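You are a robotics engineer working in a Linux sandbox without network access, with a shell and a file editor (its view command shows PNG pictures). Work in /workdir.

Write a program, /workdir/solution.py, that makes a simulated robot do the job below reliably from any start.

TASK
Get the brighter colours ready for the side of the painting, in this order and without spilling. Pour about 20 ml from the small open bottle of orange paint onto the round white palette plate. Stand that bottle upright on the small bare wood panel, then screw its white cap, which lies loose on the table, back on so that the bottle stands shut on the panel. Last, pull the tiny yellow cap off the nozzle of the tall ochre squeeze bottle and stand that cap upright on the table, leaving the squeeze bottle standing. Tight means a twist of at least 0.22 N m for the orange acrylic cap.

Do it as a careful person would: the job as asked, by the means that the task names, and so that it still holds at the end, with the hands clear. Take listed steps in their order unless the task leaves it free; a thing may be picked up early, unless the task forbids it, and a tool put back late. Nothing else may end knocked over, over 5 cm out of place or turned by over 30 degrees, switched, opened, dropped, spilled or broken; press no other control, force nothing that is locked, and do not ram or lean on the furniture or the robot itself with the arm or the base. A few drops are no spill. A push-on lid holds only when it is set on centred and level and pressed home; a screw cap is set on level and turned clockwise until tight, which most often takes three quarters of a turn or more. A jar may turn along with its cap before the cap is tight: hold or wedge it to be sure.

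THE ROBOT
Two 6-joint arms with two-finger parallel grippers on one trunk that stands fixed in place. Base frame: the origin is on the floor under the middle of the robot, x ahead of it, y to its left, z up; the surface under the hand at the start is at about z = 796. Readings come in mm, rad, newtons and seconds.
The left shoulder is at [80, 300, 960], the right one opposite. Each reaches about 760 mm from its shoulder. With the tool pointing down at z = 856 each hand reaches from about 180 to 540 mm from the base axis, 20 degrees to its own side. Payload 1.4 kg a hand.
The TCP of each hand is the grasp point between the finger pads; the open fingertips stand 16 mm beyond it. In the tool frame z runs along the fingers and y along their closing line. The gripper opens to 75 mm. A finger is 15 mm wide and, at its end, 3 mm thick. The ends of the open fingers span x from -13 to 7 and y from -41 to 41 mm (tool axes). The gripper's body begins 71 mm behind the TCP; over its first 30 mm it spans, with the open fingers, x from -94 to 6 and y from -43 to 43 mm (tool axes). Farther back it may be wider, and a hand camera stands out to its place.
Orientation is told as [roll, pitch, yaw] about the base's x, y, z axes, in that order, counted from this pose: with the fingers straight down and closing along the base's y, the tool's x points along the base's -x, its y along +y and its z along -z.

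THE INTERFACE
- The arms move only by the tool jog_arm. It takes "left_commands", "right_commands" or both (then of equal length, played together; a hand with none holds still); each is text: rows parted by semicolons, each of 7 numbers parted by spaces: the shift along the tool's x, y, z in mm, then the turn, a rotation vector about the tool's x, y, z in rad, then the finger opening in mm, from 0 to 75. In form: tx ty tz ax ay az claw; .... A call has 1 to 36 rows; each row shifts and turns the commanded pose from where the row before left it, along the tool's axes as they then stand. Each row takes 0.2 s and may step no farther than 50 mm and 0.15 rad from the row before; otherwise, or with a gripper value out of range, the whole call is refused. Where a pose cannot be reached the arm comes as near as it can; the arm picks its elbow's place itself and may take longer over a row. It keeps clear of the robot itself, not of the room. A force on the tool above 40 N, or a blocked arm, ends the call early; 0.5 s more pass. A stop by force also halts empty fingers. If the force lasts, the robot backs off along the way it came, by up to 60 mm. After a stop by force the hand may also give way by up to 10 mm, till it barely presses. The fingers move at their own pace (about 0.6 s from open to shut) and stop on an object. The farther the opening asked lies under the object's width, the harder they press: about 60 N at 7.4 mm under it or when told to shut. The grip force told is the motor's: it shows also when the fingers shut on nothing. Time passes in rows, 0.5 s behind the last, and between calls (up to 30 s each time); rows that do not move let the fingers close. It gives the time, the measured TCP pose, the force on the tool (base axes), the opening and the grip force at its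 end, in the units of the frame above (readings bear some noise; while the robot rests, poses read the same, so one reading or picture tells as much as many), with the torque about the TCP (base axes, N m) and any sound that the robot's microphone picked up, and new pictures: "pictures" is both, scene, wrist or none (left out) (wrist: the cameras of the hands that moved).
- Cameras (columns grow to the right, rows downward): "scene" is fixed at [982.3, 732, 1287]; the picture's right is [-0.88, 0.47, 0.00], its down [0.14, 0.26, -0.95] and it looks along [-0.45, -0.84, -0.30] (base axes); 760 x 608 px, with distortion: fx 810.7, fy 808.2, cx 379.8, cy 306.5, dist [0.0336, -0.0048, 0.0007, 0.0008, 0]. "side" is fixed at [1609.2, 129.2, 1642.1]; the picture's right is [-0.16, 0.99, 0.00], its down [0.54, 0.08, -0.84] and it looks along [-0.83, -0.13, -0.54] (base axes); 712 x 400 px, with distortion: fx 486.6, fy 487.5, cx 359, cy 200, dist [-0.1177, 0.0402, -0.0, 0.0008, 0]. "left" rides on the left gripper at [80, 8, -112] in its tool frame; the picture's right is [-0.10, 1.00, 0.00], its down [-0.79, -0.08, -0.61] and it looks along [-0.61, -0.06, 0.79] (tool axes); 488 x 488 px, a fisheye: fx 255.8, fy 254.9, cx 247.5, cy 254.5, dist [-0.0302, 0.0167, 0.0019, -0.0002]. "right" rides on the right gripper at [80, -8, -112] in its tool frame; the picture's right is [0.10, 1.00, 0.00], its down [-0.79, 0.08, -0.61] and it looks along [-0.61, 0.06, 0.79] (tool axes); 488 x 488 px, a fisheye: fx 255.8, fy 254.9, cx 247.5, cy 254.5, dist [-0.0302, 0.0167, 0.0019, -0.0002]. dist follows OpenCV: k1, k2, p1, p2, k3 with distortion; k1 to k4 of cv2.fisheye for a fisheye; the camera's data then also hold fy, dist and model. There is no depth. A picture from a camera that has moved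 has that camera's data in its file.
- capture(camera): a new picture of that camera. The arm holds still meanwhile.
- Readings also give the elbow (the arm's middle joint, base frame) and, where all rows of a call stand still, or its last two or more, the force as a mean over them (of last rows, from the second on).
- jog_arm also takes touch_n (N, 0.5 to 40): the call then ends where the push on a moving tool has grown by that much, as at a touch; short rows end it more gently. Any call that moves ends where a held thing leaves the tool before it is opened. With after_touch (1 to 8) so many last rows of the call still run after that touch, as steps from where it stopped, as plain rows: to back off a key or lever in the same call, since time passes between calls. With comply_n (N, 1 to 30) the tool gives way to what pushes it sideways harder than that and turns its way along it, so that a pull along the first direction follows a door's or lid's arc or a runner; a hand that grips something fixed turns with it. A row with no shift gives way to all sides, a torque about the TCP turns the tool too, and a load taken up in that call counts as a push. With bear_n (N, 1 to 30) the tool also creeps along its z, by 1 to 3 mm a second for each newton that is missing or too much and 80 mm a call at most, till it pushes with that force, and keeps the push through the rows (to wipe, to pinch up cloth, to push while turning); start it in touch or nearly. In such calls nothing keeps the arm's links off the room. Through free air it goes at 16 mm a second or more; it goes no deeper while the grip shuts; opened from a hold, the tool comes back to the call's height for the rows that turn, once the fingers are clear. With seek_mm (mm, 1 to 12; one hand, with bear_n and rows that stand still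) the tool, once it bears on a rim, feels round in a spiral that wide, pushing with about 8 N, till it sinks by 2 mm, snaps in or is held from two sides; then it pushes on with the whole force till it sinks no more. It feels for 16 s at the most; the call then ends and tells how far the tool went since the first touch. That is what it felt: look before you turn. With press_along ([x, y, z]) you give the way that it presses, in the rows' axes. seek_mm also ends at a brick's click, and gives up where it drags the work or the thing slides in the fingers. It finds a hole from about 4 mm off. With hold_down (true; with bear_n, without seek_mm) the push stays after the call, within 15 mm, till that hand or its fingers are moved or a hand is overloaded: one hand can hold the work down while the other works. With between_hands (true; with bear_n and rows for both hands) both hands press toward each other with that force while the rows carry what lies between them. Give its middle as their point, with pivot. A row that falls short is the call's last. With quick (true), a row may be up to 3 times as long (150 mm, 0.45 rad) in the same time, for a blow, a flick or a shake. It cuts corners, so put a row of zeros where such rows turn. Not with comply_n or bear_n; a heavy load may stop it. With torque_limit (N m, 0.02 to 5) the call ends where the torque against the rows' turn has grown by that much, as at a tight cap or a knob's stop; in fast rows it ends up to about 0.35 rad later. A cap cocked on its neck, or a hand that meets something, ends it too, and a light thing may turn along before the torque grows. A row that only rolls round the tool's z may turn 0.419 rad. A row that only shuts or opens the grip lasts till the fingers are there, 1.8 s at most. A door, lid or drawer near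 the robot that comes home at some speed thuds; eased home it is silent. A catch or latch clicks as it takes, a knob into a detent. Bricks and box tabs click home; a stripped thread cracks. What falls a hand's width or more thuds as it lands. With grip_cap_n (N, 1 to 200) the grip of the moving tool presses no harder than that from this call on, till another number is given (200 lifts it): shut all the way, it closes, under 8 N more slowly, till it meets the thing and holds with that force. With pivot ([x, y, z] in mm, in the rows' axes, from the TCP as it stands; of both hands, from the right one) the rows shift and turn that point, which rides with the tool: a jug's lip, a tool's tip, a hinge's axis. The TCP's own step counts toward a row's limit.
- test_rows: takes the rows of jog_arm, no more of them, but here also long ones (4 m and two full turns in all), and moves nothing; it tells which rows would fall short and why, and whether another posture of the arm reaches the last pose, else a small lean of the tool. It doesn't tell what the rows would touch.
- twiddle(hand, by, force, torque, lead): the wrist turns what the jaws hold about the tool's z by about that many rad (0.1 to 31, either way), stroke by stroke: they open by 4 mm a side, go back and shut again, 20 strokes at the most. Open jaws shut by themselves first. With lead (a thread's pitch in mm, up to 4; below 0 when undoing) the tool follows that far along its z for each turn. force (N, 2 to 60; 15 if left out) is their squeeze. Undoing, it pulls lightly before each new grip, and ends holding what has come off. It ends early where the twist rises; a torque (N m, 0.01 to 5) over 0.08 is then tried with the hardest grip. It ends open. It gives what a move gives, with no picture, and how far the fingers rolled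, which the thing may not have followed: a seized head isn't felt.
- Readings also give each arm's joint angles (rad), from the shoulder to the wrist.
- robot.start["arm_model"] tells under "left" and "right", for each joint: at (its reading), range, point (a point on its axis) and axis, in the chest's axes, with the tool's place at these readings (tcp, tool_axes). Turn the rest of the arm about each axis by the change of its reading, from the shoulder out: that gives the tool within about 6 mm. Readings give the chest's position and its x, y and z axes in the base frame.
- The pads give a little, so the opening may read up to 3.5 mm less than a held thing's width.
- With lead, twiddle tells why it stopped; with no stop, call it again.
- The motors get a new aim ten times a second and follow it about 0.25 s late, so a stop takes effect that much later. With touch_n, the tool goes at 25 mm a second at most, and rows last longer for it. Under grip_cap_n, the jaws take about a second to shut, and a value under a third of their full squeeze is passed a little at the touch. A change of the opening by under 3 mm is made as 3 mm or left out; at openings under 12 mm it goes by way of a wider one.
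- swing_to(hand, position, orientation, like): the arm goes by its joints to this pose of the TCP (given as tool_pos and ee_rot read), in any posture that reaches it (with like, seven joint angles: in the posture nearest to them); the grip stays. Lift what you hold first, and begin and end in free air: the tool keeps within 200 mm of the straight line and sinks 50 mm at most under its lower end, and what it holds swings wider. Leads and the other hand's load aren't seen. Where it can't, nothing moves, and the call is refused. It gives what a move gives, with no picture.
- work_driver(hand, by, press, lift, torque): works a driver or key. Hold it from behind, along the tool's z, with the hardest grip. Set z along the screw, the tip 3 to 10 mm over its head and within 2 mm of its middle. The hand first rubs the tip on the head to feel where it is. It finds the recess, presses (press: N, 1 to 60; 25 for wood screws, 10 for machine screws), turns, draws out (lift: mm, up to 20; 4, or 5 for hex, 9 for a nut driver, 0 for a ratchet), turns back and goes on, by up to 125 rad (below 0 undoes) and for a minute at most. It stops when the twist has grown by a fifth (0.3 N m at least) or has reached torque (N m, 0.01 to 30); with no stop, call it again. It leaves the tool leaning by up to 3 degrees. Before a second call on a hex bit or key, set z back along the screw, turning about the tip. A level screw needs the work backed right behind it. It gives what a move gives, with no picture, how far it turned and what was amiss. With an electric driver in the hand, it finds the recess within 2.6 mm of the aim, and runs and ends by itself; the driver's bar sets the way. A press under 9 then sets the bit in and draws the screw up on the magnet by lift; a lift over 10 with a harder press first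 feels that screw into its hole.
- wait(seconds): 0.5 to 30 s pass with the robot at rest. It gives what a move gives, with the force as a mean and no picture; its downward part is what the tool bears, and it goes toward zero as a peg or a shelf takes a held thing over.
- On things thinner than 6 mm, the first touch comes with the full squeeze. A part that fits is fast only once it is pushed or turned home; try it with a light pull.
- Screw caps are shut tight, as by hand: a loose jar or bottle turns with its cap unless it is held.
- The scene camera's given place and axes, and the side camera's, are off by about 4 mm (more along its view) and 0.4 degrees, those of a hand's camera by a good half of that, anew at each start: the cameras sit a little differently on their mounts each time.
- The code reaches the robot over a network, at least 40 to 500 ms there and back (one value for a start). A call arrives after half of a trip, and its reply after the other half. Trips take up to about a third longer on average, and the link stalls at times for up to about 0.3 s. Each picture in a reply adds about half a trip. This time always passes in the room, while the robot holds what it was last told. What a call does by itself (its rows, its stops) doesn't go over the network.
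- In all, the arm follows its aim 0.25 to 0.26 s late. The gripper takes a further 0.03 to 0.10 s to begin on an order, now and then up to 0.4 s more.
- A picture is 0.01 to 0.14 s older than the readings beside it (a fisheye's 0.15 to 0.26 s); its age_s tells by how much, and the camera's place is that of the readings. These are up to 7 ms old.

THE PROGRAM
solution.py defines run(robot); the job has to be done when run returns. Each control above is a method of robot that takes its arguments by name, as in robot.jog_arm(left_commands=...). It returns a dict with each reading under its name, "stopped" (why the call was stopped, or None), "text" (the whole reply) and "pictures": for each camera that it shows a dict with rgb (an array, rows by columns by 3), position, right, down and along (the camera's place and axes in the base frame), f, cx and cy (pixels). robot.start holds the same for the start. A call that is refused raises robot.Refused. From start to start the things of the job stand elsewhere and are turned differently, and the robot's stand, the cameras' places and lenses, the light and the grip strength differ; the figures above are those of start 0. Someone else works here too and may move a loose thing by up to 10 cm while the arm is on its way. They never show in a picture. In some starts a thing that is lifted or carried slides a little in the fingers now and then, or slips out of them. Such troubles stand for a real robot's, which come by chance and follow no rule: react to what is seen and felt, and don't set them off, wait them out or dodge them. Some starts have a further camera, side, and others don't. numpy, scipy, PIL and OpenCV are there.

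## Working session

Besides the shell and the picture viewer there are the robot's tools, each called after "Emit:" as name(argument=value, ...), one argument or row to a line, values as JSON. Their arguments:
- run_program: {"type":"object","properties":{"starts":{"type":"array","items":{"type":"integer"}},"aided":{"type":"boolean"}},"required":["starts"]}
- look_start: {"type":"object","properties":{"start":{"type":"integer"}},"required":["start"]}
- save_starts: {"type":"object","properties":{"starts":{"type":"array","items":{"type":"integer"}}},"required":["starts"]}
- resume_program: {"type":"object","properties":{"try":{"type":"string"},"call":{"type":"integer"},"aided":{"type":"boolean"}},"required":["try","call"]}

Start 0 reads:
time: 0.0
left_tool_pos: [396.7, 302.3, 885.6]
left_ee_rot: [0.003, 0.0, -0.003]
left_wrist_force: [-0.6, -0.5, 0.0]
left_wrist_torque: [0.04, 0.01, 0.01]
left_finger_gap: 75.0
left_grip_force: 0.1
left_joint angles: [-0.003, 0.464, 0.0, 1.628, 1.049, 1.574, -0.007]
left_elbow: [198.0, 300.0, 1195.7]
right_tool_pos: [397.2, -299.9, 884.4]
right_ee_rot: [-0.007, 0.0, 0.008]
right_wrist_force: [0.0, 0.7, 0.2]
right_wrist_torque: [-0.06, 0.0, 0.03]
right_finger_gap: 75.0
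right_grip_force: 0.1
right_joint angles: [0.005, 0.468, 0.0, 1.628, 1.045, 1.578, -0.003]
right_elbow: [199.2, -299.0, 1196.1]
chest position: [0.1, -0.1, 960.2]
chest axes: [[1.0, 0.0, 0.0], [0.0, 1.0, 0.0], [0.0, 0.0, 1.0]]
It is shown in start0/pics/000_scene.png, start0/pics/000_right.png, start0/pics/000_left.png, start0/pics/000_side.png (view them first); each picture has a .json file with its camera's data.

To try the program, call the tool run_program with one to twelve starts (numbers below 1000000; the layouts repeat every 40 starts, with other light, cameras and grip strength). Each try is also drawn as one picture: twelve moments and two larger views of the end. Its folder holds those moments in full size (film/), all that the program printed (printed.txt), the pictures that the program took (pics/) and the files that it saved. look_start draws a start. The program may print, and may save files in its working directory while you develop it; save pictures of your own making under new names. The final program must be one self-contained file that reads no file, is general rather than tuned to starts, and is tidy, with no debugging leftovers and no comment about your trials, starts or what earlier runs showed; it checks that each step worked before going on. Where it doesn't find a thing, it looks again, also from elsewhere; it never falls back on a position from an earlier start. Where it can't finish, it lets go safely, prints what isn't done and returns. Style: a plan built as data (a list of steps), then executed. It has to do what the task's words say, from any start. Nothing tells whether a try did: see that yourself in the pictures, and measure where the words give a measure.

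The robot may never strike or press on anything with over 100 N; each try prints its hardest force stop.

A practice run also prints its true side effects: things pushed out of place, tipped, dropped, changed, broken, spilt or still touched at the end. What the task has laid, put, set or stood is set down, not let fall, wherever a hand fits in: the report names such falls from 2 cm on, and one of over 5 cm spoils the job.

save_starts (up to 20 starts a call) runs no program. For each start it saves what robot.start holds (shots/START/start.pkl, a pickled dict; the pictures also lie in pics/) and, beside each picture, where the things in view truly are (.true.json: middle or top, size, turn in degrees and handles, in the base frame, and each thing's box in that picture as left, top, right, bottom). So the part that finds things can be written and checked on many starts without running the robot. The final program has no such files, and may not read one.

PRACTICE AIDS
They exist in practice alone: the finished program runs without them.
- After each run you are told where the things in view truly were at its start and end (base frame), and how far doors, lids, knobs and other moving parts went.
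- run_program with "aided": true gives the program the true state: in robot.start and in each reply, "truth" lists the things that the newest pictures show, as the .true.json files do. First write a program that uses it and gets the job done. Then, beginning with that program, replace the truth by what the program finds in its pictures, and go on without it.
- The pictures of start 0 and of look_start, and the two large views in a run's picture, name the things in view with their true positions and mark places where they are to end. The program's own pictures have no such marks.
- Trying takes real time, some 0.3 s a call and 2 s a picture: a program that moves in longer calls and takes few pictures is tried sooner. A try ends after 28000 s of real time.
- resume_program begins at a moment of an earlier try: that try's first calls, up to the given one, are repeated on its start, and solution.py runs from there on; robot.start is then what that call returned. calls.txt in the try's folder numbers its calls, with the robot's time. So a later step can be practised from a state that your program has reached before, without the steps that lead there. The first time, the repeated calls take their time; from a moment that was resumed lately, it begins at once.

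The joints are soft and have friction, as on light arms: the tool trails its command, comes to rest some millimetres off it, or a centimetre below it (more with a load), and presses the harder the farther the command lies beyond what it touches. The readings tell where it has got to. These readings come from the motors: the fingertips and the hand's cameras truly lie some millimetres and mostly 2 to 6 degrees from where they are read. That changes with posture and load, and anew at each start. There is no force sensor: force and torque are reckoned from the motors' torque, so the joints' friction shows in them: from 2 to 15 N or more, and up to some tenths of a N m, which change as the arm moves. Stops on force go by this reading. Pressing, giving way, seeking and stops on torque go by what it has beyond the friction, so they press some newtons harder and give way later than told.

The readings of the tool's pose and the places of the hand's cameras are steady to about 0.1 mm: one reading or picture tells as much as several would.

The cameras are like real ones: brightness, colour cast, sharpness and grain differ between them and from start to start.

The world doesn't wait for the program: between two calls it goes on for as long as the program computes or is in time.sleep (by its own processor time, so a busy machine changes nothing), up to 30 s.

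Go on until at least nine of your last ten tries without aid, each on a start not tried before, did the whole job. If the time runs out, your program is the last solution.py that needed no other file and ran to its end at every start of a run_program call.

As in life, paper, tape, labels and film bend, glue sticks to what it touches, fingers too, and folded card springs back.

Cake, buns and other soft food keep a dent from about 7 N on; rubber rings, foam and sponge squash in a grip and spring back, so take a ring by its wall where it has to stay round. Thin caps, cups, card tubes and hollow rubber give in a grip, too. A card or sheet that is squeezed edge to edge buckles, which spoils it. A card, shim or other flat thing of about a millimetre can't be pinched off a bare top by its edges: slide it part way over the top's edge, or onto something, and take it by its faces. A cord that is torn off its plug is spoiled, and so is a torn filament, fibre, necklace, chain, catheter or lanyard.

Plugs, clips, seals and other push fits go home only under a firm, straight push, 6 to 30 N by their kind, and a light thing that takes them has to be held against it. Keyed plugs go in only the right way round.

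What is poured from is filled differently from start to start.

```bash
cd /workdir; ls -laR . | head -50; cat start0/pics/*.json; nproc; free -g; python3 -c "import cv2, scipy, numpy; print(cv2.__version__, scipy.__version__, numpy.__version__)"
```

```text
.:
total 16
drwxr-xr-x  4 agent agent 4096 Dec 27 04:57 .
drwxr-xr-x 22 root  root  4096 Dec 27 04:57 ..
drwxr-xr-x  2 agent agent 4096 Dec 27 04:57 pics
drwxr-xr-x  3 agent agent 4096 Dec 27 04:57 start0

./pics:
total 8
drwxr-xr-x 2 agent agent 4096 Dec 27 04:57 .
drwxr-xr-x 4 agent agent 4096 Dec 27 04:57 ..

./start0:
total 12
drwxr-xr-x 3 agent agent 4096 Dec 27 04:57 .
drwxr-xr-x 4 agent agent 4096 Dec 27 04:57 ..
drwxr-xr-x 2 agent agent 4096 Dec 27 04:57 pics

./start0/pics:
total 1832
drwxr-xr-x 2 agent agent   4096 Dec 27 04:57 .
drwxr-xr-x 3 agent agent   4096 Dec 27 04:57 ..
-rw-r--r-- 1 agent agent    273 Jan  1  1970 000_left.json
-rw-r--r-- 1 agent agent 374761 Jan  1  1970 000_left.png
-rw-r--r-- 1 agent agent    274 Jan  1  1970 000_right.json
-rw-r--r-- 1 agent agent 364745 Jan  1  1970 000_right.png
-rw-r--r-- 1 agent agent    274 Jan  1  1970 000_scene.json
-rw-r--r-- 1 agent agent 631060 Jan  1  1970 000_scene.png
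-rw-r--r-- 1 agent agent    272 Jan  1  1970 000_side.json
-rw-r--r-- 1 agent agent 468693 Jan  1  1970 000_side.png
{"position": [317.8, 310.1, 997.5], "right": [0.1027, 0.9947, 0.0043], "down": [0.7862, -0.0838, 0.6123], "along": [0.6095, -0.0595, -0.7906], "f": 255.8, "cx": 247.5, "cy": 254.5, "fy": 254.9, "dist": [-0.0302, 0.0167, 0.0019, -0.0002], "model": "fisheye", "age_s": 0.185}{"position": [318.0, -307.2, 996.3], "right": [-0.1045, 0.9945, -0.0071], "down": [0.7857, 0.0869, 0.6125], "along": [0.6097, 0.0583, -0.7904], "f": 255.8, "cx": 247.5, "cy": 254.5, "fy": 254.9, "dist": [-0.0302, 0.0167, 0.0019, -0.0002], "model": "fisheye", "age_s": 0.252}{"position": [982.3, 732.0, 1287.0], "right": [-0.8846, 0.4664, 0.0], "down": [0.1388, 0.2632, -0.9547], "along": [-0.4453, -0.8445, -0.2975], "f": 810.7, "cx": 379.8, "cy": 306.5, "fy": 808.2, "dist": [0.0336, -0.0048, 0.0007, 0.0008, 0], "model": "radial", "age_s": 0.083}{"position": [1609.2, 129.2, 1642.1], "right": [-0.1551, 0.9879, 0.0], "down": [0.5354, 0.0841, -0.8404], "along": [-0.8303, -0.1304, -0.5419], "f": 486.6, "cx": 359.0, "cy": 200.0, "fy": 487.5, "dist": [-0.1177, 0.0402, -0.0, 0.0008, 0], "model": "radial", "age_s": 0.11}2
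               total        used        free      shared  buff/cache   available
Mem:               3           0           3           0           0           3
Swap:              0           0           0
4.12.0 1.16.1 2.3.5
```

View /workdir/start0/pics/000_scene.png

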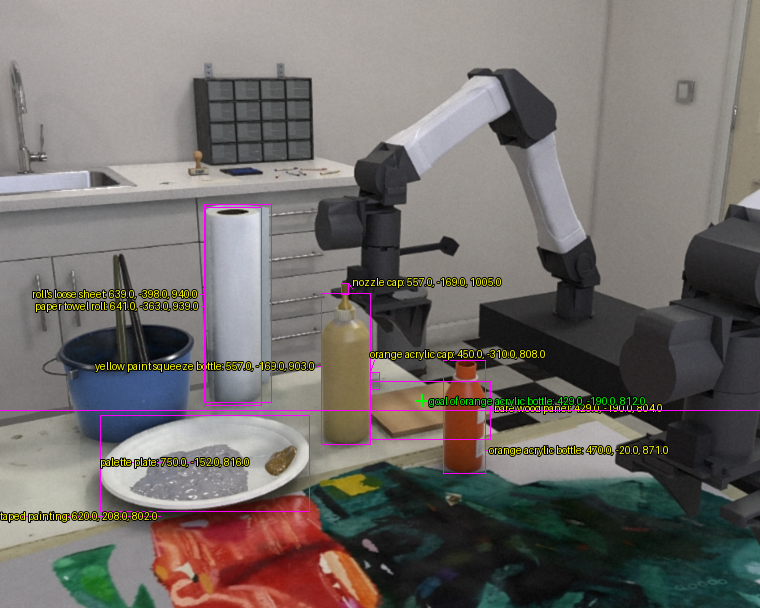

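View /workdir/start0/pics/000_right.png

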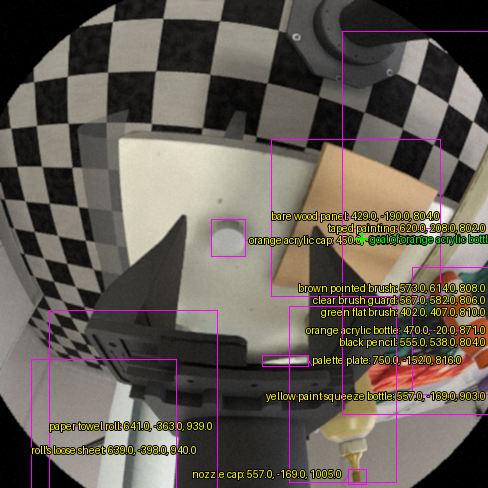

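View /workdir/start0/pics/000_left.png

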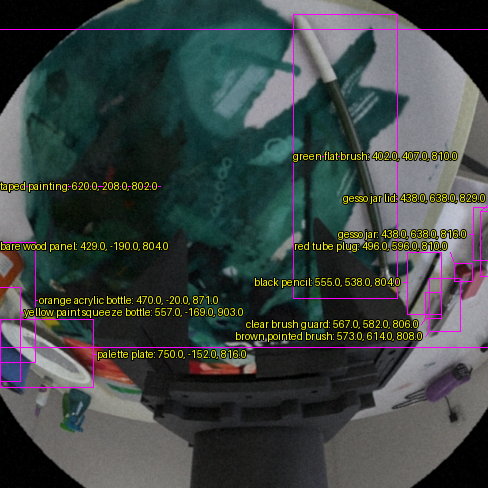

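View /workdir/start0/pics/000_side.png

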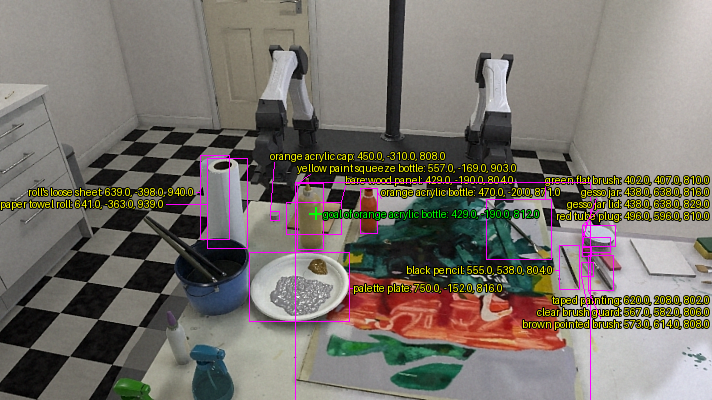

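Emit:
save_starts(
  starts=[0,1,2,3,4,5,6,7,8,9,10,11,12,13,14,15,16,17,18,19],
)

```text
shots/0: start.pkl, pics/000_scene.true.json, pics/000_right.true.json, pics/000_left.true.json, pics/000_side.true.json
shots/1: start.pkl, pics/000_scene.true.json, pics/000_right.true.json, pics/000_left.true.json, pics/000_side.true.json
shots/2: start.pkl, pics/000_scene.true.json, pics/000_right.true.json, pics/000_left.true.json, pics/000_side.true.json
shots/3: start.pkl, pics/000_scene.true.json, pics/000_right.true.json, pics/000_left.true.json, pics/000_side.true.json
shots/4: start.pkl, pics/000_scene.true.json, pics/000_right.true.json, pics/000_left.true.json, pics/000_side.true.json
shots/5: start.pkl, pics/000_scene.true.json, pics/000_right.true.json, pics/000_left.true.json, pics/000_side.true.json
shots/6: start.pkl, pics/000_scene.true.json, pics/000_right.true.json, pics/000_left.true.json, pics/000_side.true.json
shots/7: start.pkl, pics/000_scene.true.json, pics/000_right.true.json, pics/000_left.true.json, pics/000_side.true.json
shots/8: start.pkl, pics/000_scene.true.json, pics/000_right.true.json, pics/000_left.true.json, pics/000_side.true.json
shots/9: start.pkl, pics/000_scene.true.json, pics/000_right.true.json, pics/000_left.true.json, pics/000_side.true.json
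shots/10: start.pkl, pics/000_scene.true.json, pics/000_right.true.json, pics/000_left.true.json, pics/000_side.true.json
shots/11: start.pkl, pics/000_scene.true.json, pics/000_right.true.json, pics/000_left.true.json, pics/000_side.true.json
shots/12: start.pkl, pics/000_scene.true.json, pics/000_right.true.json, pics/000_left.true.json, pics/000_side.true.json
shots/13: start.pkl, pics/000_scene.true.json, pics/000_right.true.json, pics/000_left.true.json, pics/000_side.true.json
shots/14: start.pkl, pics/000_scene.true.json, pics/000_right.true.json, pics/000_left.true.json, pics/000_side.true.json
shots/15: start.pkl, pics/000_scene.true.json, pics/000_right.true.json, pics/000_left.true.json, pics/000_side.true.json
shots/16: start.pkl, pics/000_scene.true.json, pics/000_right.true.json, pics/000_left.true.json, pics/000_side.true.json
shots/17: start.pkl, pics/000_scene.true.json, pics/000_right.true.json, pics/000_left.true.json, pics/000_side.true.json
shots/18: start.pkl, pics/000_scene.true.json, pics/000_right.true.json, pics/000_left.true.json, pics/000_side.true.json
shots/19: start.pkl, pics/000_scene.true.json, pics/000_right.true.json, pics/000_left.true.json, pics/000_side.true.json
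```

```bash
cd /workdir; ls -R shots | head -40; cat shots/0/pics/*scene*.true.json
```

```text
shots:
0
1
10
11
12
13
14
15
16
17
18
19
2
3
4
5
6
7
8
9

shots/0:
pics
start.pkl

shots/0/pics:
000_left.json
000_left.png
000_left.true.json
000_right.json
000_right.png
000_right.true.json
000_scene.json
000_scene.png
000_scene.true.json
000_side.json
000_side.png
000_side.true.json

{"time_s": 0.0, "things": [{"name": "orange acrylic bottle", "centre": [470.0, -20.0, 871.0], "size": [48.0, 48.0, 133.0], "yaw": -90.0, "tilt": 0, "foot_top_z": [805.0, 938.0], "box": [443, 360, 485, 473]}, {"name": "palette plate", "centre": [750.0, -152.0, 816.0], "size": [244.0, 240.0, 26.0], "yaw": -90.0, "tilt": 2, "foot_top_z": [799.0, 833.0], "box": [100, 415, 309, 511]}, {"name": "bare wood panel", "centre": [429.0, -190.0, 804.0], "size": [127.0, 152.0, 9.0], "yaw": -93.0, "tilt": 0, "foot_top_z": [800.0, 809.0], "box": [370, 381, 490, 439]}, {"name": "yellow paint squeeze bottle", "centre": [557.0, -169.0, 903.0], "size": [63.0, 63.0, 207.0], "yaw": 179.0, "tilt": 0, "foot_top_z": [800.0, 1007.0], "box": [321, 293, 370, 444]}, {"name": "orange acrylic cap", "centre": [450.0, -310.0, 808.0], "size": [30.0, 30.0, 16.0], "yaw": -90.0, "tilt": 0, "foot_top_z": [800.0, 816.0], "box": [370, 372, 379, 389]}, {"name": "green flat brush", "centre": [402.0, 407.0, 810.0], "size": [310.0, 25.0, 11.0], "yaw": 28.0, "tilt": 0, "foot_top_z": [804.0, 817.0]}, {"name": "nozzle cap", "centre": [557.0, -169.0, 1005.0], "size": [10.0, 9.0, 11.0], "yaw": 179.0, "tilt": 0, "foot_top_z": [999.0, 1010.0], "box": [341, 283, 348, 294]}, {"name": "taped painting", "centre": [620.0, 208.0, 802.0], "size": [580.0, 800.0, 5.0], "yaw": -92.0, "tilt": 0, "foot_top_z": [800.0, 805.0], "box": [-9, 410, 769, 617]},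 {"name": "paper towel roll", "centre": [641.0, -363.0, 939.0], "size": [85.0, 80.0, 279.0], "yaw": -90.0, "tilt": 0, "foot_top_z": [800.0, 1079.0], "box": [205, 207, 261, 405]}, {"name": "roll's loose sheet", "centre": [639.0, -398.0, 940.0], "corners": [[677.0, -397.0, 802.0], [676.0, -346.0, 1078.0], [577.0, -379.0, 1076.0], [623.0, -427.0, 802.0]], "top_z": 1079.0, "own_corners": [[682.0, -357.0, 801.0], [586.0, -388.0, 800.0], [577.0, -379.0, 1076.0], [676.0, -346.0, 1078.0]], "lies_open": 0.07, "box": [204, 204, 271, 402]}, {"name": "black pencil", "centre": [555.0, 538.0, 804.0], "size": [173.0, 7.0, 7.0], "yaw": 4.0, "tilt": 0, "foot_top_z": [800.0, 807.0]}, {"name": "red tube plug", "centre": [496.0, 596.0, 810.0], "size": [20.0, 20.0, 14.0], "yaw": 12.0, "tilt": 90, "foot_top_z": [800.0, 820.0]}, {"name": "clear brush guard", "centre": [567.0, 582.0, 806.0], "size": [42.0, 12.0, 12.0], "yaw": 13.0, "tilt": 0, "foot_top_z": [800.0, 812.0]}, {"name": "gesso jar lid", "centre": [438.0, 638.0, 829.0], "size": [85.0, 85.0, 13.0], "yaw": -90.0, "tilt": 0, "foot_top_z": [822.0, 835.0]}, {"name": "gesso jar", "centre": [438.0, 638.0, 816.0], "size": [77.0, 76.0, 32.0], "yaw": -90.0, "tilt": 0, "foot_top_z": [800.0, 832.0]}, {"name": "brown pointed brush", "centre": [573.0, 614.0, 808.0], "size": [136.0, 12.0, 13.0], "yaw": -168.0, "tilt": 1, "foot_top_z": [800.0, 815.0]}]}
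```

Emit:
save_starts(
  starts=[20,21,22,23,24,25,26,27,28,29,30,31,32,33,34,35,36,37,38,39],
)

```text
shots/20: start.pkl, pics/000_scene.true.json, pics/000_right.true.json, pics/000_left.true.json, pics/000_side.true.json
shots/21: start.pkl, pics/000_scene.true.json, pics/000_right.true.json, pics/000_left.true.json, pics/000_side.true.json
shots/22: start.pkl, pics/000_scene.true.json, pics/000_right.true.json, pics/000_left.true.json, pics/000_side.true.json
shots/23: start.pkl, pics/000_scene.true.json, pics/000_right.true.json, pics/000_left.true.json, pics/000_side.true.json
shots/24: start.pkl, pics/000_scene.true.json, pics/000_right.true.json, pics/000_left.true.json, pics/000_side.true.json
shots/25: start.pkl, pics/000_scene.true.json, pics/000_right.true.json, pics/000_left.true.json, pics/000_side.true.json
shots/26: start.pkl, pics/000_scene.true.json, pics/000_right.true.json, pics/000_left.true.json, pics/000_side.true.json
shots/27: start.pkl, pics/000_scene.true.json, pics/000_right.true.json, pics/000_left.true.json, pics/000_side.true.json
shots/28: start.pkl, pics/000_scene.true.json, pics/000_right.true.json, pics/000_left.true.json, pics/000_side.true.json
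shots/29: start.pkl, pics/000_scene.true.json, pics/000_right.true.json, pics/000_left.true.json, pics/000_side.true.json
shots/30: start.pkl, pics/000_scene.true.json, pics/000_right.true.json, pics/000_left.true.json, pics/000_side.true.json
shots/31: start.pkl, pics/000_scene.true.json, pics/000_right.true.json, pics/000_left.true.json, pics/000_side.true.json
shots/32: start.pkl, pics/000_scene.true.json, pics/000_right.true.json, pics/000_left.true.json, pics/000_side.true.json
shots/33: start.pkl, pics/000_scene.true.json, pics/000_right.true.json, pics/000_left.true.json, pics/000_side.true.json
shots/34: start.pkl, pics/000_scene.true.json, pics/000_right.true.json, pics/000_left.true.json, pics/000_side.true.json
shots/35: start.pkl, pics/000_scene.true.json, pics/000_right.true.json, pics/000_left.true.json, pics/000_side.true.json
shots/36: start.pkl, pics/000_scene.true.json, pics/000_right.true.json, pics/000_left.true.json, pics/000_side.true.json
shots/37: start.pkl, pics/000_scene.true.json, pics/000_right.true.json, pics/000_left.true.json, pics/000_side.true.json
shots/38: start.pkl, pics/000_scene.true.json, pics/000_right.true.json, pics/000_left.true.json, pics/000_side.true.json
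shots/39: start.pkl, pics/000_scene.true.json, pics/000_right.true.json, pics/000_left.true.json, pics/000_side.true.json
```

```bash
cd /workdir; cat > summ.py <<'E'
import json,glob,pickle,numpy as np
for s in range(40):
    T={}
    for f in glob.glob(f'shots/{s}/pics/*.true.json'):
        for t in json.load(open(f))['things']: T[t['name']]=t
    st=pickle.load(open(f'shots/{s}/start.pkl','rb'))
    o=''
    for n in ['orange acrylic bottle','palette plate','bare wood panel','yellow paint squeeze bottle','orange acrylic cap','paper towel roll']:
        t=T.get(n)
        o+= ' | %s'%(' '.join('%4d'%v for v in t['centre'])+(' y%4d'%t['yaw'] if 'panel' in n else '') if t else None)
    print('%2d'%s,o, list(st['pictures'].keys())[3:], np.round(st['pictures']['scene']['position']))
E
python3 summ.py; python3 -c "
import pickle
st=pickle.load(open('shots/0/start.pkl','rb'))
for k,v in st.items():
    if k!='pictures': print(k,v)
print({k:(v if k!='rgb' else v.shape) for k,v in st['pictures']['left'].items()})
"
```

```text
 0  |  470  -20  871 |  750 -152  816 |  429 -190  804 y -93 |  557 -169  903 |  450 -310  808 |  641 -363  939 ['side'] [ 982.  732. 1287.]
 1  |  470  -20  871 |  750 -152  816 |  465 -189  804 y-162 |  605 -262  903 |  450 -310  808 |  641 -363  939 ['side'] [1006.  686. 1350.]
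 2  |  470  -70  871 |  750 -202  816 |  440 -235  804 y   0 |  571 -282  903 |  450 -360  808 |  641 -413  939 ['side'] [1216.  512. 1305.]
 3  |  470  -70  871 |  750 -202  816 |  440 -235  804 y   0 |  531 -369  903 |  450 -360  808 |  641 -413  939 ['side'] [1353.  313. 1153.]
 4  |  367  -43  871 |  750 -152  816 |  440 -185  804 y   0 |  573 -213  903 |  450 -310  808 |  641 -363  939 ['side'] [1693.  286. 1379.]
 5  |  394   -9  871 |  800 -202  816 |  508 -243  804 y  -4 |  631 -317  903 |  500 -360  808 |  691 -413  939 ['side'] [1165.  670. 1186.]
 6  |  335 -144  871 |  750 -252  816 |  426 -292  804 y -90 |  570 -361  903 |  450 -410  808 |  641 -463  939 ['side'] [1697. -290. 1483.]
 7  |  470  -20  871 |  750 -152  816 |  440 -185  804 y   0 |  578 -268  903 |  450 -310  808 |  641 -363  939 ['side'] [1255.  430. 1350.]
 8  |  470  -20  871 |  750 -152  816 |  457 -183  804 y-102 |  605 -262  903 |  450 -310  808 |  641 -363  939 ['side'] [1272.  451. 1274.]
 9  |  403   18  871 |  800 -152  816 |  527 -205  804 y  91 |  655 -262  903 |  500 -310  808 |  691 -363  939 ['side'] [1565.  688. 1375.]
10  |  397  -66  871 |  800 -202  816 |  490 -235  804 y   0 |  607 -270  903 |  500 -360  808 |  691 -413  939 ['side'] [ 952.  788. 1274.]
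11  |  354   70  871 |  750 -152  816 |  472 -194  804 y  12 |  605 -262  903 |  450 -310  808 |  641 -363  939 ['side'] [1047.  732. 1183.]
12  |  520  -20  871 |  800 -152  816 |  480 -185  804 y 169 |  634 -222  903 |  500 -310  808 |  691 -363  939 ['side'] [1251.  588. 1178.]
13  |  332  -79  871 |  750 -202  816 |  471 -227  804 y 104 |  521 -377  903 |  450 -360  808 |  641 -413  939 ['side'] [1204.  536. 1147.]
14  |  470  -20  871 |  750 -152  816 |  446 -201  804 y  87 |  605 -262  903 |  450 -310  808 |  641 -363  939 ['side'] [1210.  572. 1200.]
15  |  401  -27  871 |  800 -202  816 |  524 -226  804 y-178 |  586 -398  903 |  500 -360  808 |  691 -413  939 ['side'] [1443.  -40. 1245.]
16  |  416  -27  871 |  800 -152  816 |  490 -185  804 y   0 |  610 -263  903 |  500 -310  808 |  691 -363  939 ['side'] [1286.  542. 1175.]
17  |  520  -20  871 |  800 -152  816 |  490 -185  804 y   0 |  612 -232  903 |  500 -310  808 |  691 -363  939 ['side'] [ 803.  796. 1358.]
18  |  520  -20  871 |  800 -152  816 |  473 -186  804 y   5 |  573 -352  903 |  500 -310  808 |  691 -363  939 ['side'] [1405.  263. 1148.]
19  |  413    2  871 |  800 -152  816 |  504 -188  804 y  99 |  655 -262  903 |  500 -310  808 |  691 -363  939 ['side'] [1261.  526. 1299.]
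20  |  415  -23  871 |  800 -202  816 |  490 -235  804 y   0 |  574 -417  903 |  500 -360  808 |  691 -413  939 ['side'] [1279.  418. 1268.]
21  |  470  -20  871 |  750 -152  816 |  459 -174  804 y  83 |  557 -304  903 |  450 -310  808 |  641 -363  939 ['side'] [1354.  333. 1132.]
22  |  386  -44  871 |  800 -202  816 |  516 -241  804 y-168 |  587 -408  903 |  500 -360  808 |  691 -413  939 ['side'] [1196.  573. 1144.]
23  |  401  -36  871 |  800 -152  816 |  490 -185  804 y   0 |  575 -368  903 |  500 -310  808 |  691 -363  939 ['side'] [1419.  821. 1274.]
24  |  730  -95  871 |  598 -500  816 |  550 -218  804 y  13 |  488 -355  903 |  440 -200  808 |  387 -391  939 ['side'] [1097.  480. 1306.]
25  |  470  -20  871 |  750 -152  816 |  440 -185  804 y   0 |  569 -155  903 |  450 -310  808 |  641 -363  939 ['side'] [1374. -173. 1305.]
26  |  369  -42  871 |  750 -152  816 |  451 -186  804 y 175 |  580 -275  903 |  450 -310  808 |  641 -363  939 ['side'] [1791.  969. 1472.]
27  |  352  -65  871 |  750 -202  816 |  434 -244  804 y-101 |  575 -319  903 |  450 -360  808 |  641 -413  939 ['side'] [1191.  598. 1171.]
28  |  470  -20  871 |  750 -152  816 |  459 -217  804 y  91 |  539 -337  903 |  450 -310  808 |  641 -363  939 ['side'] [1148.  562. 1242.]
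29  |  520  -70  871 |  800 -202  816 |  490 -235  804 y   0 |  614 -259  903 |  500 -360  808 |  691 -413  939 ['side'] [ 922.  766. 1313.]
30  |  418  -38  871 |  800 -202  816 |  517 -229  804 y-100 |  580 -365  903 |  500 -360  808 |  691 -413  939 ['side'] [1332.  432. 1167.]
31  |  520  -20  871 |  800 -152  816 |  515 -203  804 y -76 |  575 -344  903 |  500 -310  808 |  691 -363  939 ['side'] [1269.  482. 1213.]
32  |  399   28  871 |  800 -152  816 |  480 -200  804 y   5 |  617 -217  903 |  500 -310  808 |  691 -363  939 ['side'] [1456.    6. 1216.]
33  |  369 -116  871 |  750 -252  816 |  440 -285  804 y   0 |  560 -289  903 |  450 -410  808 |  641 -463  939 ['side'] [1422.  164. 1183.]
34  |  470  -70  871 |  750 -202  816 |  467 -235  804 y 101 |  605 -312  903 |  450 -360  808 |  641 -413  939 ['side'] [1159.  616. 1206.]
35  |  368  -34  871 |  750 -202  816 |  436 -246  804 y  79 |  575 -257  903 |  450 -360  808 |  641 -413  939 ['side'] [1717.  227. 1380.]
36  |  520  -20  871 |  800 -152  816 |  570 -176  804 y  98 |  587 -344  903 |  500 -310  808 |  691 -363  939 ['side'] [1339.  285. 1336.]
37  |  403   -7  871 |  800 -202  816 |  490 -235  804 y   0 |  620 -238  903 |  500 -360  808 |  691 -413  939 ['side'] [1419.  142. 1340.]
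38  |  408   -9  871 |  800 -202  816 |  527 -213  804 y  93 |  579 -360  903 |  500 -360  808 |  691 -413  939 ['side'] [1217.  513. 1347.]
39  |  394  -63  871 |  800 -202  816 |  490 -235  804 y   0 |  609 -253  903 |  500 -360  808 |  691 -413  939 ['side'] [1454.  118. 1232.]
stopped None
text time: 0.0
left_tool_pos: [396.7, 302.3, 885.6]
left_ee_rot: [0.003, 0.0, -0.003]
left_wrist_force: [-0.6, -0.5, 0.0]
left_wrist_torque: [0.04, 0.01, 0.01]
left_finger_gap: 75.0
left_grip_force: 0.1
left_joint angles: [-0.003, 0.464, 0.0, 1.628, 1.049, 1.574, -0.007]
left_elbow: [198.0, 300.0, 1195.7]
right_tool_pos: [397.2, -299.9, 884.4]
right_ee_rot: [-0.007, 0.0, 0.008]
right_wrist_force: [0.0, 0.7, 0.2]
right_wrist_torque: [-0.06, 0.0, 0.03]
right_finger_gap: 75.0
right_grip_force: 0.1
right_joint angles: [0.005, 0.468, 0.0, 1.628, 1.045, 1.578, -0.003]
right_elbow: [199.2, -299.0, 1196.1]
chest position: [0.1, -0.1, 960.2]
chest axes: [[1.0, 0.0, 0.0], [0.0, 1.0, 0.0], [0.0, 0.0, 1.0]]
time 0.0
left_tool_pos [396.7, 302.3, 885.6]
left_ee_rot [0.003, 0.0, -0.003]
left_wrist_force [-0.6, -0.5, 0.0]
left_wrist_torque [0.04, 0.01, 0.01]
left_finger_gap 75.0
left_grip_force 0.1
left_joint angles [-0.003, 0.464, 0.0, 1.628, 1.049, 1.574, -0.007]
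left_elbow [198.0, 300.0, 1195.7]
right_tool_pos [397.2, -299.9, 884.4]
right_ee_rot [-0.007, 0.0, 0.008]
right_wrist_force [0.0, 0.7, 0.2]
right_wrist_torque [-0.06, 0.0, 0.03]
right_finger_gap 75.0
right_grip_force 0.1
right_joint angles [0.005, 0.468, 0.0, 1.628, 1.045, 1.578, -0.003]
right_elbow [199.2, -299.0, 1196.1]
chest position [0.1, -0.1, 960.2]
chest axes [[1.0, 0.0, 0.0], [0.0, 1.0, 0.0], [0.0, 0.0, 1.0]]
arm_model {'left': {'at': [-0.00384, 0.46478, 0.0, 1.62822, 1.04824, 1.57516, -0.00716], 'range': [[-2.58309, 3.01942], [-1.53589, 2.05949], [0.0, 0.0], [0.03491, 3.05433], [-1.53589, 1.53589], [0.03491, 3.10669], [-2.05949, 2.05949]], 'point': [[60.0, 300.0, -40.9], [80.0, 300.1, 0.0], [80.0, 300.1, 0.0], [198.3, 300.5, 236.0], [440.6, 301.4, 165.8], [480.1, 301.6, 91.8], [440.6, 301.6, 56.5]], 'axis': [[0.0, 0.0, -1.0], [-0.0038, 1.0, 0.0], [0.0, 0.0, 0.0], [-0.0038, 1.0, 0.0], [-0.0038, 1.0, 0.0], [1.0, 0.0038, 0.0002], [-0.0002, -0.0043, 1.0]], 'slides': [False, False, False, False, False, False, False], 'tcp': [396.7, 302.3, -74.5], 'tool_axes': [[-1.0, 0.0033, -0.0002], [0.0033, 1.0, 0.0043], [0.0002, 0.0043, -1.0]]}, 'right': {'at': [0.00454, 0.46792, 0.0, 1.62787, 1.0451, 1.57813, -0.00419], 'range': [[-2.58309, 3.01942], [-1.53589, 2.05949], [0.0, 0.0], [0.03491, 3.05433], [-1.53589, 1.53589], [0.03491, 3.10669], [-2.05949, 2.05949]], 'point': [[60.0, -300.0, -40.9], [80.0, -299.9, 0.0], [80.0, -299.9, 0.0], [199.1, -299.3, 235.6], [441.2, -298.2, 164.8], [480.7, -298.1, 90.8], [441.2, -298.5, 55.5]], 'axis': [[0.0, 0.0, 1.0], [-0.0046, 1.0, 0.0], [0.0, 0.0, 0.0], [-0.0046, 1.0, 0.0], [-0.0046, 1.0, 0.0], [-1.0, -0.0046, -0.0008], [0.0008, -0.0073, -1.0]], 'slides': [False, False, False, False, False, False, False], 'tcp': [397.3, -299.8, -75.6], 'tool_axes':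 [[-1.0, -0.0088, -0.0007], [-0.0088, 0.9999, -0.0073], [0.0008, -0.0073, -1.0]]}}
{'position': array([317.8, 310.1, 997.5]), 'right': array([0.1027, 0.9947, 0.0043]), 'down': array([ 0.7862, -0.0838,  0.6123]), 'along': array([ 0.6095, -0.0595, -0.7906]), 'f': 255.8, 'cx': 247.5, 'cy': 254.5, 'fy': 254.9, 'dist': array([-0.0302,  0.0167,  0.0019, -0.0002]), 'model': 'fisheye', 'age_s': 0.185, 'rgb': (488, 488, 3)}
```

```bash
cd /workdir; cat > mont.py <<'E'
import cv2,numpy as np,sys
def mont(files,cols,out,scale=1,labels=None):
    ims=[cv2.imread(f) if isinstance(f,str) else f for f in files]
    h=max(i.shape[0] for i in ims);w=max(i.shape[1] for i in ims)
    rows=(len(ims)+cols-1)//cols
    M=np.zeros((rows*h,cols*w,3),np.uint8)
    for k,i in enumerate(ims):
        r,c=divmod(k,cols);M[r*h:r*h+i.shape[0],c*w:c*w+i.shape[1]]=i
        if labels: cv2.putText(M,str(labels[k]),(c*w+5,r*h+int(18/min(scale,1))),0,0.6/min(scale,1),(0,255,255),2)
    cv2.imwrite(out,cv2.resize(M,None,fx=scale,fy=scale,interpolation=cv2.INTER_AREA if scale<1 else cv2.INTER_CUBIC))
E
mkdir -p v; python3 -c "
from mont import mont
mont([f'shots/{s}/pics/000_scene.png' for s in range(20)],5,'v/a.png',0.5,list(range(20)))
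mont([f'shots/{s}/pics/000_scene.png' for s in range(20,40)],5,'v/b.png',0.5,list(range(20,40)))
"; python3 -c "
import json
for s in [0,1,24]:
  for t in json.load(open(f'/workdir/shots/{s}/pics/000_side.true.json'))['things']: print(s,t)
"
```

```text
0 {'name': 'orange acrylic bottle', 'centre': [470.0, -20.0, 871.0], 'size': [48.0, 48.0, 133.0], 'yaw': -90.0, 'tilt': 0, 'foot_top_z': [805.0, 938.0], 'box': [360, 188, 377, 233]}
0 {'name': 'palette plate', 'centre': [750.0, -152.0, 816.0], 'size': [244.0, 240.0, 26.0], 'yaw': -90.0, 'tilt': 2, 'foot_top_z': [799.0, 833.0], 'box': [249, 252, 349, 321]}
0 {'name': 'bare wood panel', 'centre': [429.0, -190.0, 804.0], 'size': [127.0, 152.0, 9.0], 'yaw': -93.0, 'tilt': 0, 'foot_top_z': [800.0, 809.0], 'box': [286, 202, 341, 234]}
0 {'name': 'yellow paint squeeze bottle', 'centre': [557.0, -169.0, 903.0], 'size': [63.0, 63.0, 207.0], 'yaw': 179.0, 'tilt': 0, 'foot_top_z': [800.0, 1007.0], 'box': [297, 183, 323, 249]}
0 {'name': 'orange acrylic cap', 'centre': [450.0, -310.0, 808.0], 'size': [30.0, 30.0, 16.0], 'yaw': -90.0, 'tilt': 0, 'foot_top_z': [800.0, 816.0], 'box': [270, 211, 279, 220]}
0 {'name': 'green flat brush', 'centre': [402.0, 407.0, 810.0], 'size': [310.0, 25.0, 11.0], 'yaw': 28.0, 'tilt': 0, 'foot_top_z': [804.0, 817.0], 'box': [486, 199, 551, 259]}
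0 {'name': 'nozzle cap', 'centre': [557.0, -169.0, 1005.0], 'size': [10.0, 9.0, 11.0], 'yaw': 179.0, 'tilt': 0, 'foot_top_z': [999.0, 1010.0]}
0 {'name': 'taped painting', 'centre': [620.0, 208.0, 802.0], 'size': [580.0, 800.0, 5.0], 'yaw': -92.0, 'tilt': 0, 'foot_top_z': [800.0, 805.0], 'box': [295, 182, 590, 413]}
0 {'name': 'paper towel roll', 'centre': [641.0, -363.0, 939.0], 'size': [85.0, 80.0, 279.0], 'yaw': -90.0, 'tilt': 0, 'foot_top_z': [800.0, 1079.0], 'box': [207, 158, 247, 248]}
0 {'name': "roll's loose sheet", 'centre': [639.0, -398.0, 940.0], 'corners': [[677.0, -397.0, 802.0], [676.0, -346.0, 1078.0], [577.0, -379.0, 1076.0], [623.0, -427.0, 802.0]], 'top_z': 1079.0, 'own_corners': [[682.0, -357.0, 801.0], [586.0, -388.0, 800.0], [577.0, -379.0, 1076.0], [676.0, -346.0, 1078.0]], 'lies_open': 0.07, 'box': [200, 155, 229, 239]}
0 {'name': 'black pencil', 'centre': [555.0, 538.0, 804.0], 'size': [173.0, 7.0, 7.0], 'yaw': 4.0, 'tilt': 0, 'foot_top_z': [800.0, 807.0], 'box': [559, 245, 579, 289]}
0 {'name': 'red tube plug', 'centre': [496.0, 596.0, 810.0], 'size': [20.0, 20.0, 14.0], 'yaw': 12.0, 'tilt': 90, 'foot_top_z': [800.0, 820.0], 'box': [582, 247, 591, 256]}
0 {'name': 'clear brush guard', 'centre': [567.0, 582.0, 806.0], 'size': [42.0, 12.0, 12.0], 'yaw': 13.0, 'tilt': 0, 'foot_top_z': [800.0, 812.0], 'box': [581, 262, 593, 276]}
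0 {'name': 'gesso jar lid', 'centre': [438.0, 638.0, 829.0], 'size': [85.0, 85.0, 13.0], 'yaw': -90.0, 'tilt': 0, 'foot_top_z': [822.0, 835.0], 'box': [582, 225, 615, 246]}
0 {'name': 'gesso jar', 'centre': [438.0, 638.0, 816.0], 'size': [77.0, 76.0, 32.0], 'yaw': -90.0, 'tilt': 0, 'foot_top_z': [800.0, 832.0], 'box': [582, 237, 610, 252]}
0 {'name': 'brown pointed brush', 'centre': [573.0, 614.0, 808.0], 'size': [136.0, 12.0, 13.0], 'yaw': -168.0, 'tilt': 1, 'foot_top_z': [800.0, 815.0], 'box': [588, 255, 613, 290]}
1 {'name': 'orange acrylic bottle', 'centre': [470.0, -20.0, 871.0], 'size': [48.0, 48.0, 133.0], 'yaw': -90.0, 'tilt': 0, 'foot_top_z': [805.0, 938.0], 'box': [400, 170, 422, 221]}
1 {'name': 'palette plate', 'centre': [750.0, -152.0, 816.0], 'size': [244.0, 240.0, 26.0], 'yaw': -90.0, 'tilt': 2, 'foot_top_z': [799.0, 833.0], 'box': [295, 252, 416, 346]}
1 {'name': 'bare wood panel', 'centre': [465.0, -189.0, 804.0], 'size': [127.0, 152.0, 9.0], 'yaw': -162.0, 'tilt': 0, 'foot_top_z': [800.0, 809.0], 'box': [320, 195, 379, 236]}
1 {'name': 'yellow paint squeeze bottle', 'centre': [605.0, -262.0, 903.0], 'size': [63.0, 63.0, 207.0], 'yaw': -90.0, 'tilt': 0, 'foot_top_z': [800.0, 1007.0], 'box': [290, 181, 324, 261]}
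1 {'name': 'orange acrylic cap', 'centre': [450.0, -310.0, 808.0], 'size': [30.0, 30.0, 16.0], 'yaw': -90.0, 'tilt': 0, 'foot_top_z': [800.0, 816.0]}
1 {'name': 'green flat brush', 'centre': [402.0, 407.0, 810.0], 'size': [310.0, 25.0, 11.0], 'yaw': 28.0, 'tilt': 0, 'foot_top_z': [804.0, 817.0], 'box': [526, 178, 611, 234]}
1 {'name': 'nozzle cap', 'centre': [605.0, -262.0, 1005.0], 'size': [10.0, 9.0, 11.0], 'yaw': -90.0, 'tilt': 0, 'foot_top_z': [999.0, 1010.0], 'box': [301, 175, 305, 181]}
1 {'name': 'taped painting', 'centre': [620.0, 208.0, 802.0], 'size': [580.0, 800.0, 5.0], 'yaw': -92.0, 'tilt': 0, 'foot_top_z': [800.0, 805.0], 'box': [386, 164, 724, 414]}
1 {'name': 'paper towel roll', 'centre': [641.0, -363.0, 939.0], 'size': [85.0, 80.0, 279.0], 'yaw': -90.0, 'tilt': 0, 'foot_top_z': [800.0, 1079.0], 'box': [228, 145, 277, 250]}
1 {'name': "roll's loose sheet", 'centre': [639.0, -398.0, 940.0], 'corners': [[677.0, -397.0, 802.0], [676.0, -346.0, 1078.0], [577.0, -379.0, 1076.0], [623.0, -427.0, 802.0]], 'top_z': 1079.0, 'own_corners': [[682.0, -357.0, 801.0], [586.0, -388.0, 800.0], [577.0, -379.0, 1076.0], [676.0, -346.0, 1078.0]], 'lies_open': 0.07, 'box': [217, 141, 260, 251]}
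1 {'name': 'black pencil', 'centre': [555.0, 538.0, 804.0], 'size': [173.0, 7.0, 7.0], 'yaw': 4.0, 'tilt': 0, 'foot_top_z': [800.0, 807.0], 'box': [612, 216, 655, 265]}
1 {'name': 'red tube plug', 'centre': [496.0, 596.0, 810.0], 'size': [20.0, 20.0, 14.0], 'yaw': 12.0, 'tilt': 90, 'foot_top_z': [800.0, 820.0], 'box': [637, 218, 648, 226]}
1 {'name': 'clear brush guard', 'centre': [567.0, 582.0, 806.0], 'size': [42.0, 12.0, 12.0], 'yaw': 13.0, 'tilt': 0, 'foot_top_z': [800.0, 812.0], 'box': [644, 234, 660, 249]}
1 {'name': 'gesso jar lid', 'centre': [438.0, 638.0, 829.0], 'size': [85.0, 85.0, 13.0], 'yaw': -90.0, 'tilt': 0, 'foot_top_z': [822.0, 835.0], 'box': [631, 192, 666, 214]}
1 {'name': 'gesso jar', 'centre': [438.0, 638.0, 816.0], 'size': [77.0, 76.0, 32.0], 'yaw': -90.0, 'tilt': 0, 'foot_top_z': [800.0, 832.0], 'box': [630, 203, 660, 220]}
1 {'name': 'brown pointed brush', 'centre': [573.0, 614.0, 808.0], 'size': [136.0, 12.0, 13.0], 'yaw': -168.0, 'tilt': 1, 'foot_top_z': [800.0, 815.0], 'box': [645, 224, 688, 262]}
24 {'name': 'orange acrylic bottle', 'centre': [730.0, -95.0, 871.0], 'size': [48.0, 48.0, 133.0], 'yaw': 59.0, 'tilt': 0, 'foot_top_z': [805.0, 938.0], 'box': [426, 136, 446, 174]}
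24 {'name': 'palette plate', 'centre': [598.0, -500.0, 816.0], 'size': [244.0, 240.0, 26.0], 'yaw': -180.0, 'tilt': 2, 'foot_top_z': [799.0, 833.0], 'box': [358, 246, 456, 340]}
24 {'name': 'bare wood panel', 'centre': [550.0, -218.0, 804.0], 'size': [127.0, 152.0, 9.0], 'yaw': 13.0, 'tilt': 0, 'foot_top_z': [800.0, 809.0], 'box': [354, 179, 409, 228]}
24 {'name': 'yellow paint squeeze bottle', 'centre': [488.0, -355.0, 903.0], 'size': [63.0, 63.0, 207.0], 'yaw': 180.0, 'tilt': 0, 'foot_top_z': [800.0, 1007.0], 'box': [347, 203, 373, 254]}
24 {'name': 'orange acrylic cap', 'centre': [440.0, -200.0, 808.0], 'size': [30.0, 30.0, 16.0], 'yaw': -180.0, 'tilt': 0, 'foot_top_z': [800.0, 816.0], 'box': [338, 196, 347, 204]}
24 {'name': 'paper towel roll', 'centre': [387.0, -391.0, 939.0], 'size': [85.0, 80.0, 279.0], 'yaw': 180.0, 'tilt': 0, 'foot_top_z': [800.0, 1079.0], 'box': [296, 180, 335, 262]}
24 {'name': "roll's loose sheet", 'centre': [352.0, -389.0, 940.0], 'corners': [[353.0, -427.0, 802.0], [404.0, -426.0, 1078.0], [369.0, -326.0, 1076.0], [323.0, -373.0, 802.0]], 'top_z': 1079.0, 'own_corners': [[393.0, -432.0, 801.0], [362.0, -336.0, 800.0], [369.0, -326.0, 1076.0], [404.0, -426.0, 1078.0]], 'lies_open': 0.07, 'box': [285, 172, 325, 267]}
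24 {'name': 'nozzle cap', 'centre': [488.0, -355.0, 1005.0], 'size': [10.0, 9.0, 11.0], 'yaw': 180.0, 'tilt': 0, 'foot_top_z': [999.0, 1010.0]}
24 {'name': 'black flat brush', 'centre': [349.0, -522.0, 902.0], 'size': [300.0, 19.0, 14.0], 'yaw': -3.0, 'tilt': 41, 'foot_top_z': [799.0, 1005.0], 'box': [239, 267, 334, 300]}
24 {'name': 'wide wash brush', 'centre': [345.0, -545.0, 901.0], 'size': [300.0, 34.0, 14.0], 'yaw': -10.0, 'tilt': 40, 'foot_top_z': [799.0, 1003.0], 'box': [238, 272, 331, 314]}
24 {'name': 'water pail', 'centre': [402.0, -550.0, 856.0], 'size': [168.0, 172.0, 112.0], 'yaw': 180.0, 'tilt': 0, 'foot_top_z': [800.0, 912.0], 'box': [283, 262, 363, 344]}
24 {'name': "pail's wire loop", 'centre': [407.0, -645.0, 898.0], 'moves': 'turns', 'axis': [-1.0, -0.07, 0.0], 'pivot': [444.0, -627.0, 898.0], 'now': -0.0, 'shut_open': [0.0, 85.0], 'box': [309, 337, 343, 350]}
```

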